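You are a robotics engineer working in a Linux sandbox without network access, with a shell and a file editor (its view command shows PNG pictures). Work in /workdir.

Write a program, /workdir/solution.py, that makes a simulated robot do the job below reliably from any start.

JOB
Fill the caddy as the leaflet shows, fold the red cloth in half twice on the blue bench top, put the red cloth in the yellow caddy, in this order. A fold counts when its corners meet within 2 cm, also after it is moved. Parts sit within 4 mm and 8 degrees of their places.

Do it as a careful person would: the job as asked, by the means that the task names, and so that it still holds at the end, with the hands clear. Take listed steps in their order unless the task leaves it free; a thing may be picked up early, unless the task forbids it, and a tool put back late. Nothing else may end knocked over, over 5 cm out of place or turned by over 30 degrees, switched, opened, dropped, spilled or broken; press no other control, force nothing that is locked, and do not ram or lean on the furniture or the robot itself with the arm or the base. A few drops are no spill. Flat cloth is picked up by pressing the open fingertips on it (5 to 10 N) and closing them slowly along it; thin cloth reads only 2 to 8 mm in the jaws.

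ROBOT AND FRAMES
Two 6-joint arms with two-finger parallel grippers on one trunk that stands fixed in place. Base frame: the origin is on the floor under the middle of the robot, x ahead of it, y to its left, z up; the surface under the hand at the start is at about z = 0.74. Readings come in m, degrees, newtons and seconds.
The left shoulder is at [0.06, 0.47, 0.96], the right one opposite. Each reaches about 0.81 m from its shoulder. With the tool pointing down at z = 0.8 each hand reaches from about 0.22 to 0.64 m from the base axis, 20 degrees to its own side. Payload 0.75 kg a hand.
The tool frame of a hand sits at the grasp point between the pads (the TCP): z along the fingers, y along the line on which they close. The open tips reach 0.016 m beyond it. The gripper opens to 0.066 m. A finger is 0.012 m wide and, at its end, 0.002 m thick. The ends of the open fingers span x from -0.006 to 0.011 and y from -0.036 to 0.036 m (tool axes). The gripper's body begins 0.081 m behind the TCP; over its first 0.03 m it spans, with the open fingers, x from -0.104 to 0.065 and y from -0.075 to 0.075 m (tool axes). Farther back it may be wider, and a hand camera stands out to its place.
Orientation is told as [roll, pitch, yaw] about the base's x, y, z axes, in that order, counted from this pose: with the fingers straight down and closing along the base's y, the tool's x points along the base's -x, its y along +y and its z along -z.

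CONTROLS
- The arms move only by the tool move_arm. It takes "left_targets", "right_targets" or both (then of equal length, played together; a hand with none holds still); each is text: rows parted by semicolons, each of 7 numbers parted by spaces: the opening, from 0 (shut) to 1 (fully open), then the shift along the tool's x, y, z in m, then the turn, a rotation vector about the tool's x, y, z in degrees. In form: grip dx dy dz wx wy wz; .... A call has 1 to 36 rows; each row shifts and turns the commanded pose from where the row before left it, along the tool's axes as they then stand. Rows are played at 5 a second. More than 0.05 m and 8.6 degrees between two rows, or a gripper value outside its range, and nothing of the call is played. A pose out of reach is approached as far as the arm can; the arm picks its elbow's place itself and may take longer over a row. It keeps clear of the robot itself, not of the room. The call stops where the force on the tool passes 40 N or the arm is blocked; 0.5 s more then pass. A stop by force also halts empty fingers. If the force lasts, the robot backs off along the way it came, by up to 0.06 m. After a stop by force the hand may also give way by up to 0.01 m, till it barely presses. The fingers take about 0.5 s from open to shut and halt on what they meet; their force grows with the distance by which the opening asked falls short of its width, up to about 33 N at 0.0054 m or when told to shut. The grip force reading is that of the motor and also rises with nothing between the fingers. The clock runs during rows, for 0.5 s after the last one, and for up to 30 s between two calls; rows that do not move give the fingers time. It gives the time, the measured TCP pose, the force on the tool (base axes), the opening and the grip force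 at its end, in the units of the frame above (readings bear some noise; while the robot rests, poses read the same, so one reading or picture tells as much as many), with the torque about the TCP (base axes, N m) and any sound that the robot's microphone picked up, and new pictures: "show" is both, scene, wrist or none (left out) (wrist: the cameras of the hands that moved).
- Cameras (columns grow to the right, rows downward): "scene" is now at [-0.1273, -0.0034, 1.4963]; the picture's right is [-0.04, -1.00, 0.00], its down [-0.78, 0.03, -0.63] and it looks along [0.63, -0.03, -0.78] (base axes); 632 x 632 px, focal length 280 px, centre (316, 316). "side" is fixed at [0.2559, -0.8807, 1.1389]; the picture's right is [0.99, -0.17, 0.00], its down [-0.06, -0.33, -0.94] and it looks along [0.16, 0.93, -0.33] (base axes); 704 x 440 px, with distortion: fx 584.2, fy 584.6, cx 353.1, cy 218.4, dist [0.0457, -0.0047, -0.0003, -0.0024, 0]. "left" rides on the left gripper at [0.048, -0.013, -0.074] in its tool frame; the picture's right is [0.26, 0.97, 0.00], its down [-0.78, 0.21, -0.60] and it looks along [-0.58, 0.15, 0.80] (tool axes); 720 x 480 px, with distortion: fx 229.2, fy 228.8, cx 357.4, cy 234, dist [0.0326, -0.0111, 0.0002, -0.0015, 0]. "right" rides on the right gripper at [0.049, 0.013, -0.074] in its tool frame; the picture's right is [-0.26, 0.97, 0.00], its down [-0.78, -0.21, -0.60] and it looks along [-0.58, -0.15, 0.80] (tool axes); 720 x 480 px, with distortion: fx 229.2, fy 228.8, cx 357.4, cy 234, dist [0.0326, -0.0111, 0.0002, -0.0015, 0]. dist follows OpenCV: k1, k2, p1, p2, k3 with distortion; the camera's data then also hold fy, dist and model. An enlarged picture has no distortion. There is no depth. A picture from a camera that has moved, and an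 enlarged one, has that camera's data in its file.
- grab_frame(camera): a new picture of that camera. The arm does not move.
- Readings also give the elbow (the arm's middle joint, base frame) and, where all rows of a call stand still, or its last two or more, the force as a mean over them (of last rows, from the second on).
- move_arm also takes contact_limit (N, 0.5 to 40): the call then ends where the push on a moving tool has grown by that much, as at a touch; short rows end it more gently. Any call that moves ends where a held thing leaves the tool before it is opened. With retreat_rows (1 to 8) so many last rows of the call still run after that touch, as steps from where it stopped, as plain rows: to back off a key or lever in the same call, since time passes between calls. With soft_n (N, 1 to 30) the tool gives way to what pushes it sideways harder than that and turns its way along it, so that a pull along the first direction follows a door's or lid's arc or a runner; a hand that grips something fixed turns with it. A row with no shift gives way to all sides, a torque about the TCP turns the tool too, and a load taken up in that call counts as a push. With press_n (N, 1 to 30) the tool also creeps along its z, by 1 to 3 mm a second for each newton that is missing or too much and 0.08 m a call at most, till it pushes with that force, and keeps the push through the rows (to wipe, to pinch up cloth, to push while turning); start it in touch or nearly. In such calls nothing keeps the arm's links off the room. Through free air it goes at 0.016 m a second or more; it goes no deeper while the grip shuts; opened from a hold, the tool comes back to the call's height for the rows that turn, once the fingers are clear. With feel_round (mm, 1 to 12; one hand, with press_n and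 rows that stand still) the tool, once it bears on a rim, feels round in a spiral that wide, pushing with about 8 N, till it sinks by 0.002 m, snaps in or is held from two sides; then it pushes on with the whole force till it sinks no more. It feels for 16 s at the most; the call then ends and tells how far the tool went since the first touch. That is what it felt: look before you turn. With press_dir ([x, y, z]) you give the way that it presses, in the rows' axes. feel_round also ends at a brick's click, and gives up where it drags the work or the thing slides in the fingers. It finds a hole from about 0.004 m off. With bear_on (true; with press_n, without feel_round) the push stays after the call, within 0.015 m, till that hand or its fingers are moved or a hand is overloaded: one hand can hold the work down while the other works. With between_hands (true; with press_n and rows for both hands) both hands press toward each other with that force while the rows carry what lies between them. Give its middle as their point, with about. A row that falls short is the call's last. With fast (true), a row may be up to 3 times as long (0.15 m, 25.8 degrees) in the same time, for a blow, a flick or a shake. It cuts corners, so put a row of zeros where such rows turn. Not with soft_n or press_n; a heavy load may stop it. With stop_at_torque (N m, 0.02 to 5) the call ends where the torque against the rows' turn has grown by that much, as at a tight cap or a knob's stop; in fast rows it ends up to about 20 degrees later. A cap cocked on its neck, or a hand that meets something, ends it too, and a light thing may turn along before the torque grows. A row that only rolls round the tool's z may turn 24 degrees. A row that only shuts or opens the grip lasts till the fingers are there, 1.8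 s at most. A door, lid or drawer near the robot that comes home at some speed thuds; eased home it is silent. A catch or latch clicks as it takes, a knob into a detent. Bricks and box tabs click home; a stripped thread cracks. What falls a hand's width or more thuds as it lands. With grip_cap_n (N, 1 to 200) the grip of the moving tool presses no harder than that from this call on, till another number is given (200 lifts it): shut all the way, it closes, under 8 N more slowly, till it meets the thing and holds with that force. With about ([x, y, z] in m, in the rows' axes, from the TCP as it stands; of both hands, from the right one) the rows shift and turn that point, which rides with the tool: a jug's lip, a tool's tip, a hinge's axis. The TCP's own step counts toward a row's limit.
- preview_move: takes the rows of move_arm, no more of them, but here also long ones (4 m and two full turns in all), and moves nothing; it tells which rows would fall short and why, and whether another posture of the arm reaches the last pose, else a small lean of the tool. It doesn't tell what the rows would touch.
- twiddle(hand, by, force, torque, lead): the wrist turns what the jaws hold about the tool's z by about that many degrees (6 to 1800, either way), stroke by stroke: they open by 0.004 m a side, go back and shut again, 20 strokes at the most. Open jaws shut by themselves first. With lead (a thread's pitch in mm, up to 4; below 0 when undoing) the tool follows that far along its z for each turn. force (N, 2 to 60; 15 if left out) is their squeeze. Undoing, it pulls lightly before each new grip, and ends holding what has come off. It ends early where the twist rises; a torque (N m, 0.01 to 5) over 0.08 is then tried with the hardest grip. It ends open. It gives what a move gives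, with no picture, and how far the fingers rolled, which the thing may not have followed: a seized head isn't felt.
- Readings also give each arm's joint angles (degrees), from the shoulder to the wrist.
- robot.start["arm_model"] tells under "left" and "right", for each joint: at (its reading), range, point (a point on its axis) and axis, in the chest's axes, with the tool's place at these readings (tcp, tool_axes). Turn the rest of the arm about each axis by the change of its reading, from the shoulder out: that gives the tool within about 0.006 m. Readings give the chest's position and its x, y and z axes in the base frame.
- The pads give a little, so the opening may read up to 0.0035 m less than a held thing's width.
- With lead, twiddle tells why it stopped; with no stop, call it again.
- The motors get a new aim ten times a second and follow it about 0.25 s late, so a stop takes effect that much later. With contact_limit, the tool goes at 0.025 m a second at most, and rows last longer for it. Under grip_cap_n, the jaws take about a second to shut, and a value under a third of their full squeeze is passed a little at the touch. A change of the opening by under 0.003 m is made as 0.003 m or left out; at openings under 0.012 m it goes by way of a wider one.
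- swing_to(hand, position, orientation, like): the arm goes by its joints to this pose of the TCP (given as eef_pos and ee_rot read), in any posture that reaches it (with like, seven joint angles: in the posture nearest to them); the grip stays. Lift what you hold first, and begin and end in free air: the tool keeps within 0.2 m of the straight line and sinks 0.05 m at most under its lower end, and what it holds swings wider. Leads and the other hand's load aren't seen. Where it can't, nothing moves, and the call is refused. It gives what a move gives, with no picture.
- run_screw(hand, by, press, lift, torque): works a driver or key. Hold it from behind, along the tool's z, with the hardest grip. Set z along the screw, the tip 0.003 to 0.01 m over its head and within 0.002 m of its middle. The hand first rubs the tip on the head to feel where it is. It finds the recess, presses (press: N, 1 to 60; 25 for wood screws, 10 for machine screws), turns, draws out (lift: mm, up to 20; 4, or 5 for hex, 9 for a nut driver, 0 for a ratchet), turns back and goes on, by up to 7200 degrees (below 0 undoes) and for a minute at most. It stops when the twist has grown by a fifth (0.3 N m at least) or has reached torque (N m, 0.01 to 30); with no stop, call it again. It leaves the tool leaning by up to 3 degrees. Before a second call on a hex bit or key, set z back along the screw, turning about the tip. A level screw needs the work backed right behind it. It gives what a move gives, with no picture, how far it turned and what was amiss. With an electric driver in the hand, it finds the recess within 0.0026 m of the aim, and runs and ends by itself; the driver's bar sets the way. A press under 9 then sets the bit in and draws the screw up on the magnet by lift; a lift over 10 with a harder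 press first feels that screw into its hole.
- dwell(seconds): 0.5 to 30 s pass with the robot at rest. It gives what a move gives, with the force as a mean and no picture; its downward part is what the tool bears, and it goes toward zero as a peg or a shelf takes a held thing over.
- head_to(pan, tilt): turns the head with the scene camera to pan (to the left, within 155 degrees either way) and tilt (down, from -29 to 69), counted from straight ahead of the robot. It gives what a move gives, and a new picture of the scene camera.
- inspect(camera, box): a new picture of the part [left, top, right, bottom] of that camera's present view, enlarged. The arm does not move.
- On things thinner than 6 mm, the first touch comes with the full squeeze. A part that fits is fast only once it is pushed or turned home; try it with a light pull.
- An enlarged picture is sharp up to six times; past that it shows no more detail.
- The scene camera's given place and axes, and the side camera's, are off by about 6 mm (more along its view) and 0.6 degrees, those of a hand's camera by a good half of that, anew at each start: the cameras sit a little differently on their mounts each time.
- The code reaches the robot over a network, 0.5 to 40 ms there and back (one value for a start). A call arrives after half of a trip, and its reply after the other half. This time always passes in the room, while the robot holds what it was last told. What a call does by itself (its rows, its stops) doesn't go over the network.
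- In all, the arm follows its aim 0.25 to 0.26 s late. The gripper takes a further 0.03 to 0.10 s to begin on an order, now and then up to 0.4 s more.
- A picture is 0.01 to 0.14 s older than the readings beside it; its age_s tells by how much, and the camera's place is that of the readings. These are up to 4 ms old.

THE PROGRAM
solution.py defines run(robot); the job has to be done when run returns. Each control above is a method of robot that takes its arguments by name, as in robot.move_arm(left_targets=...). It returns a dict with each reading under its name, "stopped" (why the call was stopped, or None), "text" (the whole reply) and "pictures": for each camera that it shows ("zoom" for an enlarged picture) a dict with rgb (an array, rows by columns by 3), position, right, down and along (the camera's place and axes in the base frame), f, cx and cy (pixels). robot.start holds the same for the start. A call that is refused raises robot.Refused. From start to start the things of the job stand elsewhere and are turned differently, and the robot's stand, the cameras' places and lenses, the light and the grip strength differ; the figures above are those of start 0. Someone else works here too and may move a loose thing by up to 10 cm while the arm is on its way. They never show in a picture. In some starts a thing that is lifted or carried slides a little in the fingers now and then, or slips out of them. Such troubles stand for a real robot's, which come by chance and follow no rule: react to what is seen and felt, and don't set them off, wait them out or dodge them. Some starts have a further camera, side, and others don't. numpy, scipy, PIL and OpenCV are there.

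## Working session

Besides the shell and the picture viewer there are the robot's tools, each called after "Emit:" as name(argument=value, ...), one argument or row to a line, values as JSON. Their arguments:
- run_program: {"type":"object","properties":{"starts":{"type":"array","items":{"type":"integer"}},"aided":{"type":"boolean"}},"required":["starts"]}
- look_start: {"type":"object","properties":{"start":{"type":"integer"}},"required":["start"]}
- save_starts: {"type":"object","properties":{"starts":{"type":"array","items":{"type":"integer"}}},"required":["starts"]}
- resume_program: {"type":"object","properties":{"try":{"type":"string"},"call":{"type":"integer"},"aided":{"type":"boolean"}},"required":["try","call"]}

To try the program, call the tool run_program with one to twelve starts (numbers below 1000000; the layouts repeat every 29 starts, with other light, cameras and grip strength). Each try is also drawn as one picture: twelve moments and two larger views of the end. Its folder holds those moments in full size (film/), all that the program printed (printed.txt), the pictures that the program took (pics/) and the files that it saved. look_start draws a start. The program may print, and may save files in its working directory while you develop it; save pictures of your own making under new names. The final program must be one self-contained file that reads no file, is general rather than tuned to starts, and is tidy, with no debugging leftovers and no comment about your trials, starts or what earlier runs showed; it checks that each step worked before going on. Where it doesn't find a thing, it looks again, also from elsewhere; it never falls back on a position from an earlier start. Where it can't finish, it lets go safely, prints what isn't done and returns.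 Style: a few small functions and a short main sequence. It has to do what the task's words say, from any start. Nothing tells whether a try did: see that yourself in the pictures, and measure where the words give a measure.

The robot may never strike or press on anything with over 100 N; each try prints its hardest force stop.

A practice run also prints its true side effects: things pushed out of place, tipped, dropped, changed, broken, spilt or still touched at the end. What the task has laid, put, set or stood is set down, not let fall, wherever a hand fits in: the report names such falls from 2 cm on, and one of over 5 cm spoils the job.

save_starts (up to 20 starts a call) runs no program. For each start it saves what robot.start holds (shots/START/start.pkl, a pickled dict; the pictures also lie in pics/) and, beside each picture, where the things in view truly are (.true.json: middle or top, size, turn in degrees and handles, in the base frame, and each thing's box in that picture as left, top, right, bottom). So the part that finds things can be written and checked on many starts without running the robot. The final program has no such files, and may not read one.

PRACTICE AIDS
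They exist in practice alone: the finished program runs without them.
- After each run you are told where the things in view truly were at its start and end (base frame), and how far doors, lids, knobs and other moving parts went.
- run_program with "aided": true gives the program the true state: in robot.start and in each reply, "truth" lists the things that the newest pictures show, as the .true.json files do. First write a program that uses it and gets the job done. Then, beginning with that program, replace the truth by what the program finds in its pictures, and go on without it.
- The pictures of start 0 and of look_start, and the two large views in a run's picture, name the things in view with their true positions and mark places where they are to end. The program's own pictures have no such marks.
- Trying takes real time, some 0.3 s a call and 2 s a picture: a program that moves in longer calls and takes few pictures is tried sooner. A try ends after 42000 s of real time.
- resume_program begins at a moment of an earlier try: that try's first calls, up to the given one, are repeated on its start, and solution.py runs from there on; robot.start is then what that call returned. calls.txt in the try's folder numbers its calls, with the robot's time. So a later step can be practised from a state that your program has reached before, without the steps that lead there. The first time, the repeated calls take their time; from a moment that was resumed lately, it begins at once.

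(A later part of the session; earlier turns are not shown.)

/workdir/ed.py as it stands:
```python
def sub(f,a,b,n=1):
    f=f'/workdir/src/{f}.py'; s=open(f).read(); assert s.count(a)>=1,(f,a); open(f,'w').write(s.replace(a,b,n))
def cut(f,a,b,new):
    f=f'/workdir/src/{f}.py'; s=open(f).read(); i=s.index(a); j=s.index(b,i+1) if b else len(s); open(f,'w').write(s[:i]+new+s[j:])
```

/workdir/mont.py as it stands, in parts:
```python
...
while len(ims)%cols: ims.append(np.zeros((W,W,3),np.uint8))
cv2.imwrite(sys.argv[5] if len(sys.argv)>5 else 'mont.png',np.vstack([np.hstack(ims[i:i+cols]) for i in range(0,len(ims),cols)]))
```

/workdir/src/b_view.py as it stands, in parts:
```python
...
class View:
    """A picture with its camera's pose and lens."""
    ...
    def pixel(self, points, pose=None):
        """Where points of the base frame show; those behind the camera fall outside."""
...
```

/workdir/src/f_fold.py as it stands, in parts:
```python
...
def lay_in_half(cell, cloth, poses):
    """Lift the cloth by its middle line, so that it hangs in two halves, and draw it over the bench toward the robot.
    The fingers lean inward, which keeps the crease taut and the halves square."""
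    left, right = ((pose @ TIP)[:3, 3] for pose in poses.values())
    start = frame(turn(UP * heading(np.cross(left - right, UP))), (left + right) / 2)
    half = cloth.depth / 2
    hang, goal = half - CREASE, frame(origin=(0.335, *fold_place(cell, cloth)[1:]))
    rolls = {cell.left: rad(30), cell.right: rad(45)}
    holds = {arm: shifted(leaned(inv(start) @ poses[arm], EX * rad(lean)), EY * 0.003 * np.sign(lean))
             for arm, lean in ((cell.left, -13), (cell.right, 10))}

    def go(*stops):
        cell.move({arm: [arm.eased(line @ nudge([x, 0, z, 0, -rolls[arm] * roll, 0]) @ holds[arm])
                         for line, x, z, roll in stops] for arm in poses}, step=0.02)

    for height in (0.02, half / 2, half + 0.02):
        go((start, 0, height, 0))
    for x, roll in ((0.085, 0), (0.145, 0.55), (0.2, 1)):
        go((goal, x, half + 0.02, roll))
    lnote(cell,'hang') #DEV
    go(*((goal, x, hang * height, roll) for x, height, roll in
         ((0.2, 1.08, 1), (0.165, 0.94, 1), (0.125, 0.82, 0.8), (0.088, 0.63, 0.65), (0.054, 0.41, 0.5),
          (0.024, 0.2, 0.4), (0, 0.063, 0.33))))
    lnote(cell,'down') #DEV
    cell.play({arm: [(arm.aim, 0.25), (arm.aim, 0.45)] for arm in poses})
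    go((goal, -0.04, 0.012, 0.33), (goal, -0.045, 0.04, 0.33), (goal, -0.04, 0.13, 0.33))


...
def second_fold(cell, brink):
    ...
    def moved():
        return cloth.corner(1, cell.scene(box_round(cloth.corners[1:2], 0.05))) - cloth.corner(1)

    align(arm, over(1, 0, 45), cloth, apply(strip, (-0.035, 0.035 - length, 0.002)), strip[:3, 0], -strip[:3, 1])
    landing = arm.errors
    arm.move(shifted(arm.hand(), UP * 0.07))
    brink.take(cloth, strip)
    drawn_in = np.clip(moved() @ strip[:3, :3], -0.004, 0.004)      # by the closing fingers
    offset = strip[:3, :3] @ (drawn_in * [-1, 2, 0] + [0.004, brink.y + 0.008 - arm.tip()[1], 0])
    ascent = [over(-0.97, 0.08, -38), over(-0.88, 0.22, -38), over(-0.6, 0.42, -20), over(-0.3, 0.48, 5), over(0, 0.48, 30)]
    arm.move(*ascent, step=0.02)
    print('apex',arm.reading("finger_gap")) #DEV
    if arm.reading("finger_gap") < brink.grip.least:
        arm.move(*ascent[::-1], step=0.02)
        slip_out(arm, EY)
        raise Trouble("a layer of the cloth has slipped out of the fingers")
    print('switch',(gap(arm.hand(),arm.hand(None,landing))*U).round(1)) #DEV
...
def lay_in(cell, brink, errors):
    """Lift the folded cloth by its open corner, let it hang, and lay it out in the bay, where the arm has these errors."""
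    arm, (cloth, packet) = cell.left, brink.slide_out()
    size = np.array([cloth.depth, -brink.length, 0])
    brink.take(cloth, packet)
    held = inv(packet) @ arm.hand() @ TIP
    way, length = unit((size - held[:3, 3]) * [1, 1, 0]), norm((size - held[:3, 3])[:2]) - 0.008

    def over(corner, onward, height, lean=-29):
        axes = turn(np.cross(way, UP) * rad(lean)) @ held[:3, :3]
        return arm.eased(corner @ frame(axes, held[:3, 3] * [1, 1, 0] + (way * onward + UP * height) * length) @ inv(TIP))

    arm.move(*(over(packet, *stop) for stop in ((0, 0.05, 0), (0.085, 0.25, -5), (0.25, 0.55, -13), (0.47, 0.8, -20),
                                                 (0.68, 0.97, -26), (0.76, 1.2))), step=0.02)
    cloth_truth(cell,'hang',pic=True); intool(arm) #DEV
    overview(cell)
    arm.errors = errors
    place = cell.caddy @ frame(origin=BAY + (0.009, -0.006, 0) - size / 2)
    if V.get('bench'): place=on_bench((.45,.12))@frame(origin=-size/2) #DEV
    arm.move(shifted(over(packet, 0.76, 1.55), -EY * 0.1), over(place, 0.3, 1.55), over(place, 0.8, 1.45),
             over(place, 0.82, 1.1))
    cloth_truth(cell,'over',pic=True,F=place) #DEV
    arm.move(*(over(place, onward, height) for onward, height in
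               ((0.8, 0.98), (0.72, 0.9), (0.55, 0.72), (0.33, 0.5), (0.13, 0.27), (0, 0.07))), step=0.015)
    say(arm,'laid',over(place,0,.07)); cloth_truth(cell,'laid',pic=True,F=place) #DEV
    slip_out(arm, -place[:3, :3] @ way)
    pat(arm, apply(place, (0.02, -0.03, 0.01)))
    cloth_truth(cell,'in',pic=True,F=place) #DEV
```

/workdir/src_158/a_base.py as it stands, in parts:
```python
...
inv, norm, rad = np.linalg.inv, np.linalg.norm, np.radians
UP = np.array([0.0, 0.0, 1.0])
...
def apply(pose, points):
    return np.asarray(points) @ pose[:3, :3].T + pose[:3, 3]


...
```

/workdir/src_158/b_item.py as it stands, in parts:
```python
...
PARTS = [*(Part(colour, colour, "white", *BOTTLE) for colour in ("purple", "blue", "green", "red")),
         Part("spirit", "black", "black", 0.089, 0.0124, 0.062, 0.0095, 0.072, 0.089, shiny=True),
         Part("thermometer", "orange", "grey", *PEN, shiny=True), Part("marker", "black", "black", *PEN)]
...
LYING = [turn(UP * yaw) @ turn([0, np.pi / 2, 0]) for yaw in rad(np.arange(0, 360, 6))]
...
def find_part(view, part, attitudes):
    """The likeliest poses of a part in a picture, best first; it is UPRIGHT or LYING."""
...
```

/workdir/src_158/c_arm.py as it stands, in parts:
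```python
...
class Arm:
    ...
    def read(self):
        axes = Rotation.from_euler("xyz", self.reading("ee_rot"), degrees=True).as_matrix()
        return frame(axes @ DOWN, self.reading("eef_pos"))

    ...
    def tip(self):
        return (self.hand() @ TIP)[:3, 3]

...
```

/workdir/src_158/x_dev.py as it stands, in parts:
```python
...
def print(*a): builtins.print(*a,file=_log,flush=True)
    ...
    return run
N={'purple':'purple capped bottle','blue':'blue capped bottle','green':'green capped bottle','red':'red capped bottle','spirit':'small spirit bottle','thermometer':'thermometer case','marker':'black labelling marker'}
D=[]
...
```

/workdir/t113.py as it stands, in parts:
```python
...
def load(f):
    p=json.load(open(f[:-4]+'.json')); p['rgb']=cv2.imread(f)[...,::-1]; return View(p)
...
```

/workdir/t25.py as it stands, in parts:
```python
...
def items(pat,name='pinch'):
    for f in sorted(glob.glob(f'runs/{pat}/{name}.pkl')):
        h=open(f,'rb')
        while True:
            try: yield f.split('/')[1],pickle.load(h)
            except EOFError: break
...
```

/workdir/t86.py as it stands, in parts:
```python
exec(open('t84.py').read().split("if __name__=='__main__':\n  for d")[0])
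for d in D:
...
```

```bash
cd /workdir && python3 - <<'E'
from ed import *
sub('f_fold','[0.004, brink.y + 0.008 - arm.tip()[1], 0]','[-0.0005, brink.y + 0.0055 - arm.tip()[1], 0]')
sub('f_fold','((cell.left, -13), (cell.right, 10))','((cell.left, -16), (cell.right, 9))')
E
grep -E "^(C (laid|prepat|pat|in|bay)|pat|F (shut|fold2))" runs/160_start369/log.txt | cut -c1-170; cat > t125.py <<'E'
import pickle,glob,collections
# lying cases in the kept pictures
n=collections.Counter(); out=[]
for f in sorted(glob.glob('runs/1[2-6]?_*/d.pkl')):
    log=open(f[:-5]+'log.txt').read()
    if 'LYING' not in log and 'not in its hole' not in log: continue
    h=open(f,'rb')
    while 1:
        try: d=pickle.load(h)
        except Exception: break
        if d['tag']=='over' and d.get('G') is not None:
            for k,t in d['T'].items():
                if ('bottle' in k or 'case' in k or 'marker' in k) and t.get('tilt',0)>25 and t['centre'][2]>.7:
                    key=(f[5:-6],k[:5],tuple(round(x,2) for x in t['centre']),t['tilt'])
                    if not n[key]: out.append((key,k,d))
                    n[key]+=1
print(len(out)); print(' '.join(f"{a[:3]}/{a[9:]}:{b}{c}{t}".replace(' ','') for (a,b,c,t),_,_ in out if b in('therm','black','small'))); print(out[-1][2]['T'][out[-1][1]])
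pickle.dump(out,open('lying.pkl','wb'))
E
python3 t125.py
```

```text
F shut [[-12, -19, -5], [-11, -5, 23], [-16, -372, 1], [-6, -380, 3]] d [0, 364] S 376 0.0032
F fold2 [[-6, -369, 6], [-3, -369, 5], [-19, -369, 1], [-9, -377, 3]] d [9, 4] S 16 0.0265
F shut [[3, -11, 32], [4, -12, 29], [18, -10, 20], [11, -5, 26]] d [-11, -4] S 19 0.0044
C laid 629.2 [299, -66, 53] rel [[10, 8, -13], [6, 10, -2], [1, 1, -2]] S 18 pairs 2 12 0.793 0.25 ('inF', [20, -24], [[151, -172], [130, -11], [21, -19], [0, -176]])
C prepat 633.5 [282, -50, 25] rel [[14, 6, -19], [7, 11, -17], [1, 3, -15]] S 24 pairs 15 9 0.788 0.26 ('inF', [-16, 22], [[128, -147], [111, 15], [-14, 28], [-24, -146]]
pat l t 640.5 [ 0.305 -0.071  0.773] [ 1.3 -2.4  2.1 -0.4  0.2 -0. ] F [-9.3, 21.0, 2.6] gap 0.0069 0.0
C pat 640.5 [282, -48, 23] rel [[14, 4, -17], [7, 9, -15], [1, 1, -13]] S 22 pairs 13 9 0.789 0.26 ('inF', [-17, 25], [[127, -144], [109, 18], [-16, 30], [-25, -143]])
C in 645.5 [282, -49, 24] rel [[14, 5, -18], [7, 10, -16], [1, 2, -14]] S 23 pairs 14 9 0.788 0.26 ('inF', [3, -8], [[152, -173], [130, -11], [5, -2], [0, -177]])
C bay 646.8 [282, -49, 24] rel [[14, 5, -18], [7, 10, -16], [1, 2, -14]] S 23 pairs 14 9 0.788 0.26 ('inF', [-71, 83], [[78, -81], [55, 80], [-70, 89], [-74, -85]])
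C bay 690.4 [355, -530, 20] rel [[-4, 16, -14], [-10, 9, -12], [-2, 3, -10]] S 22 pairs 11 9 0.788 0.27 ('inF', [-71, 85], [[76, -82], [56, 81], [-70, 91], [-78, -83]])
86
130/0:small(0.38,0.01,0.75)90 130/1:therm(0.29,-0.09,0.75)89 130/1:therm(0.41,-0.03,0.75)89 130/10:small(0.28,0.04,0.75)90 130/10:therm(0.47,-0.43,0.75)89 130/11:black(0.29,-0.13,0.75)89 130/12:small(0.39,-0.2,0.75)90 130/3:small(0.33,-0.23,0.75)90 130/5:black(0.58,-0.27,0.75)89 130/7:therm(0.46,-0.56,0.75)89 130/9:small(0.26,-0.11,0.75)90 130/9:small(0.52,-0.32,0.76)90 132/0:small(0.38,0.01,0.75)90 132/0:small(0.42,-0.14,0.76)90 132/1:therm(0.29,-0.34,0.75)89 132/1:therm(0.49,-0.43,0.75)89 132/1:therm(0.4,-0.54,0.75)90 133/10:therm(0.37,-0.36,0.77)70 133/11:black(0.44,-0.03,0.75)89 133/11:black(0.48,-0.33,0.75)89 133/12:small(0.35,-0.27,0.75)90 133/2:black(0.41,-0.04,0.75)89 133/3:small(0.35,-0.23,0.75)90 133/5:black(0.58,-0.27,0.75)89 133/5:black(0.59,-0.33,0.81)180 133/5:black(0.39,-0.03,0.75)89 133/5:black(0.34,-0.1,0.8)180 133/5:black(0.35,-0.18,0.8)180 133/6:small(0.36,-0.16,0.75)89 133/7:therm(0.48,-0.51,0.75)89 133/7:therm(0.53,-0.59,0.75)89 133/8:black(0.28,0.11,0.75)89 133/9:small(0.23,-0.09,0.75)90 137/271:therm(0.52,-0.15,0.75)89 138/271:therm(0.49,-0.17,0.75)89 144/281:therm(0.44,-0.01,0.75)89 145/297:small(0.24,-0.11,0.75)89 145/297:small(0.24,-0.12,0.75)89 145/297:small(0.3,-0.18,0.75)90 150/321:therm(0.68,0.0,0.75)89 154/178:therm(0.43,-0.07,0.75)89 154/178:therm(0.44,-0.23,0.75)89 154/345:therm(0.64,0.03,0.75)89
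{'name': 'thermometer case', 'centre': [0.636, 0.034, 0.748], 'size': [0.016, 0.016, 0.125], 'yaw': -174.0, 'tilt': 89, 'foot_top_z': [0.737, 0.758]}
```

```bash
cd /workdir && for d in runs/157_* runs/160_*; do python3 - $d <<'E'
import sys,re
L=open(sys.argv[1]+'/log.txt').read().split('\n')
g=lambda t:[l for l in L if l.startswith(t)]
if g('C prepat'):
    f=lambda l:(eval(re.search(r'\[.*?\]',l)[0]),eval(re.search(r'rel (\[\[.*?\]\])',l)[1])[2])
    print(sys.argv[1][5:],*[f(g(t)[-1]) for t in ('C prepat','C pat')],f(g('C in')[-1])[0][2],re.sub(r'\s+',' ',g('pat l')[-1][14:].split('gap')[0]))
E
done | sed 's/, /,/g'; awk '$2>628 && $2<647' runs/160_start369/calls.txt | tr '\n' ';'; ls runs/160_start369/pics | grep png | tail -24 | tr '\n' ' '
```

```text
157_start323 ([260,-57,13],[0,0,-3]) ([260,-57,10],[0,0,-2]) 11 [ 0.284 -0.074 0.769] [-0.5 -0.4 -2.1 0. 0. -0.3] F [4.7,-8.8,3.0] 
157_start349 ([263,-44,8],[20,3,1]) ([263,-44,8],[20,3,1]) 8  [ 0.297 -0.07 0.772] [-2.8 -0.2 1.4 -0.3 0.3 -0.4] F [-9.9,22.0,2.9] 
157_start350 ([279,-54,12],[-3,1,-2]) ([279,-54,12],[-3,1,-2]) 12 [ 0.294 -0.071 0.771] [-1.8 -1. -0.1 -0.2 0.4 -0.3] F [1.2,-4.5,2.9] 
157_start351 ([278,-62,23],[-1,-3,-13]) ([276,-60,10],[1,-5,-1]) 11 [ 0.294 -0.074 0.771] [ 1.7 -0. -0.4 -0.2 0.3 0.2] F [-8.9,18.8,3.8] 
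157_start353 ([268,-52,11],[1,-10,-2]) ([268,-52,11],[1,-10,-2]) 11 [ 0.294 -0.077 0.769] [-2.2 1.6 -1.7 0.3 0.5 -0.2] F [-0.8,0.3,3.8] 
157_start354 ([286,-56,11],[-2,0,-1]) ([286,-58,9],[-1,0,-1]) 11 [ 0.306 -0.076 0.772] [-0.1 -1.3 0.5 -0.1 -0.2 -0.3] F [-4.0,9.4,3.9] 
157_start355 ([289,-49,12],[-2,0,-2]) ([289,-49,10],[-2,0,-2]) 12 [ 0.314 -0.064 0.77 ] [-0.7 0.5 -1.5 0.1 -0. 0.1] F [2.8,-3.6,2.9] 
157_start356 ([290,-63,22],[-2,-5,-12]) ([289,-62,17],[-1,-6,-7]) 19 [ 0.3 -0.077 0.775] [ 0.5 -3.4 4.1 -1.1 -0.2 0.2] F [-8.4,20.9,3.0] 
157_start357 ([270,-52,12],[2,0,-1]) ([270,-52,11],[2,0,-2]) 12 [ 0.3 -0.065 0.77 ] [-0.3 1.7 -1.3 0. 0. -0.2] F [-2.6,5.9,5.5] 
157_start358 ([269,-51,12],[-4,-2,-1]) ([269,-51,12],[-4,-2,-1]) 12 [ 0.3 -0.07 0.772] [-0.1 0.1 1.2 0.1 0.4 0.1] F [-9.3,21.0,2.9] 
157_start359 ([277,-55,12],[-1,-1,-1]) ([276,-55,9],[0,-1,-1]) 12 [ 0.296 -0.069 0.767] [-0.1 1. -3.9 0.4 -0.5 -0.3] F [-6.3,17.9,3.6] 
157_start360 ([285,-51,11],[1,-7,-2]) ([285,-51,11],[1,-7,-2]) 11 [ 0.304 -0.067 0.771] [ 0.1 2.8 -0.5 0.5 0.1 -0.1] F [2.2,-5.8,3.1] 
160_start326 ([276,-47,12],[5,-3,-2]) ([276,-47,12],[5,-3,-2]) 12 [ 0.304 -0.064 0.773] [ 1.2 -0.3 2.4 -0.1 -0.4 -0.2] F [1.1,-2.6,3.1] 
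160_start332 ([282,-55,12],[2,-3,-2]) ([282,-55,12],[2,-3,-2]) 12 [ 0.307 -0.072 0.774] [ 0.7 -1.6 2.6 -0.6 -0.6 -0.1] F [-10.4,24.1,2.2] 
160_start340 ([274,-56,12],[5,-5,-2]) ([274,-56,12],[6,-5,-2]) 12 [ 0.304 -0.072 0.772] [ 0.8 -3.6 0.5 -0.5 -0.4 -0.6] F [-9.8,22.7,2.1] 
160_start342 ([296,-51,11],[-2,-4,-1]) ([296,-51,11],[-2,-4,-1]) 11 [ 0.31 -0.073 0.775] [ 0.9 -2.5 4.2 -0.5 -0.1 0.3] F [-8.6,18.9,3.3] 
160_start349 ([291,-57,11],[5,-3,-2]) ([291,-57,11],[5,-3,-2]) 11 [ 0.311 -0.063 0.77 ] [-1.3 1.7 -1.2 0.1 -0.2 -0.2] F [2.9,-4.0,3.4] 
160_start353 ([278,-62,18],[-2,-2,-8]) ([277,-61,11],[-1,-3,-1]) 11 [ 0.294 -0.078 0.772] [ 0.1 -1.8 1.3 -0.6 -0.2 -0.5] F [-5.5,14.0,1.9] 
160_start363 ([272,-53,12],[9,-2,-2]) ([272,-53,12],[9,-2,-2]) 12 [ 0.304 -0.071 0.772] [-0.4 0.2 0.4 -0.1 0.1 -0.3] F [3.4,-5.7,2.9] 
160_start367 ([288,-56,11],[0,1,-1]) ([287,-55,10],[1,0,-1]) 12 [ 0.305 -0.072 0.769] [-0.5 -0.1 -1.9 0.1 -0.2 0.1] F [-2.6,7.4,2.2] 
160_start369 ([282,-50,25],[1,3,-15]) ([282,-48,23],[1,1,-13]) 24 [ 0.305 -0.071 0.773] [ 1.3 -2.4 2.1 -0.4 0.2 -0. ] F [-9.3,21.0,2.6] 
160_start370 ([257,-55,11],[-3,-1,-1]) ([257,-55,11],[-3,-1,-1]) 11 [ 0.283 -0.071 0.772] [ 1. -0.2 1. -0.2 -0.1 -0. ] F [1.6,-3.6,3.8] 
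160_start371 ([279,-50,11],[0,0,-1]) ([279,-50,9],[0,0,-1]) 11 [ 0.303 -0.069 0.769] [-0.3 1.1 -2.5 0.7 0.2 0.5] F [-4.9,12.4,3.8] 
559 629.2 s move_arm;560 629.2 s inspect;561 630.3 s move_arm;562 633.5 s move_arm;563 633.5 s inspect;564 637.9 s move_arm;565 638.6 s move_arm;566 640.5 s move_arm;567 640.5 s inspect;568 641.4 s move_arm;569 642.7 s move_arm;570 645.5 s swing_to;571 645.5 s inspect;572 646.8 s head_to;573 646.8 s inspect;611_zoom.png 612_scene.png 613_zoom.png 615_scene.png 616_zoom.png 619_right.png 630_scene.png 631_zoom.png 633_zoom.png 634_zoom.png 635_zoom.png 636_zoom.png 637_zoom.png 638_zoom.png 639_zoom.png 640_zoom.png 641_zoom.png 642_zoom.png 643_zoom.png 644_zoom.png 645_zoom.png 646_zoom.png 647_scene.png 648_zoom.png 
```

```bash
cd /workdir && python3 - <<'E'
from ed import *
sub('f_fold','(0.02, -0.03, 0.01)','(0.018, -0.027, 0.006)')
E
cat > t126.py <<'E'
import pickle,json,sys
exec(''.join(open(f'src/{f}.py').read() for f in ('a_base','b_view','b_item')))
from multiprocessing import Pool
N={'purple':'purple capped bottle','blue':'blue capped bottle','green':'green capped bottle','red':'red capped bottle','spirit':'small spirit bottle','thermometer':'thermometer case','marker':'black labelling marker'}
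P={N[p.name]:p for p in PARTS}
def load(f):
    p=json.load(open(f[:-4]+'.json')); p['rgb']=cv2.imread(f)[...,::-1]; return View(p)
cases=[]
for key,k,d in pickle.load(open('lying.pkl','rb')):
    if k not in P or key[3]>120: continue
    v=View.__new__(View); v.rgb=cv2.imdecode(d['rgb'],1).astype(np.float32); v.pose,v.focal,v.centre,v.dist=d['pose'],d['focal'],d['centre'],d['dist']
    cases.append((key[0].replace('_start','/'),P[k],v,apply(d['G'],d['T'][k]['centre'])))
cases.append(('158/361',PARTS[5],load('runs/158_start361/pics/269_zoom.png'),np.array([.483,-.162,.753])))
def one(i):
    name,part,v,c=cases[i]; out='-'
    for r,g in enumerate(find_part(v,part,LYING)):
        e=norm((apply(g,UP*part.height/2)-c)[:2])
        if e<.06: out=f'{r}:{e*1e3:.0f}'; break
    return f'{name}={out}'
if __name__=='__main__':
    R=Pool(8).map(one,range(len(cases)))
    for p in PARTS: print(p.name,*[r for r,c in zip(R,cases) if c[1]==p])
    if len(sys.argv)>1:
        ims=[]
        for (name,part,v,c),r in zip(cases,R):
            if part.name==sys.argv[1]:
                u=v.pixel(c); im=cv2.resize(cv2.getRectSubPix(v.rgb.astype(np.uint8),(100,100),tuple(u)),(200,200))[...,::-1].copy(); cv2.putText(im,r,(2,14),0,.5,(0,0,255),1); ims.append(im)
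        while len(ims)%7: ims.append(0*ims[0])
        cv2.imwrite('mont.png',np.vstack([np.hstack(ims[i:i+7]) for i in range(0,len(ims),7)]))
E
python3 t126.py thermometer
```

```text
purple 130/0=0:4 130/12=0:6 132/0=0:6 132/0=0:9 133/12=0:8 133/12=0:7 133/8=0:6
blue 130/1=0:5 130/1=0:1 130/1=0:7 130/5=0:1 130/5=0:2 130/9=0:11 130/9=0:8 132/1=0:5 132/1=0:1 133/5=0:2 133/5=0:2 133/9=0:11 133/9=0:7 133/9=0:7
green 129/227=0:7 129/227=0:8 130/10=0:5 130/10=0:6 133/10=0:2 133/10=0:1 133/2=0:3 133/2=0:2 133/6=0:3 133/6=0:3
red 130/11=0:5 130/11=0:2 130/11=0:10 130/3=0:4 130/7=- 130/7=0:7 133/11=0:5 133/3=0:4 133/3=0:3 133/7=1:52 150/318=0:4 150/318=0:2
spirit 130/0=2:12 130/10=- 130/12=2:6 130/3=2:5 130/9=- 130/9=- 132/0=2:7 132/0=- 133/12=0:6 133/3=1:8 133/6=- 133/9=- 145/297=0:15 145/297=0:6 145/297=0:6
thermometer 130/1=0:9 130/1=- 130/10=1:6 130/7=0:4 132/1=0:8 132/1=0:7 132/1=0:19 133/10=0:20 133/7=0:12 133/7=0:9 137/271=- 138/271=- 144/281=- 150/321=0:12 154/178=- 154/178=0:6 154/345=- 158/361=-
marker 130/11=0:9 130/5=1:4 133/11=0:7 133/11=0:4 133/2=3:4 133/5=0:3 133/5=0:12 133/8=0:8
```

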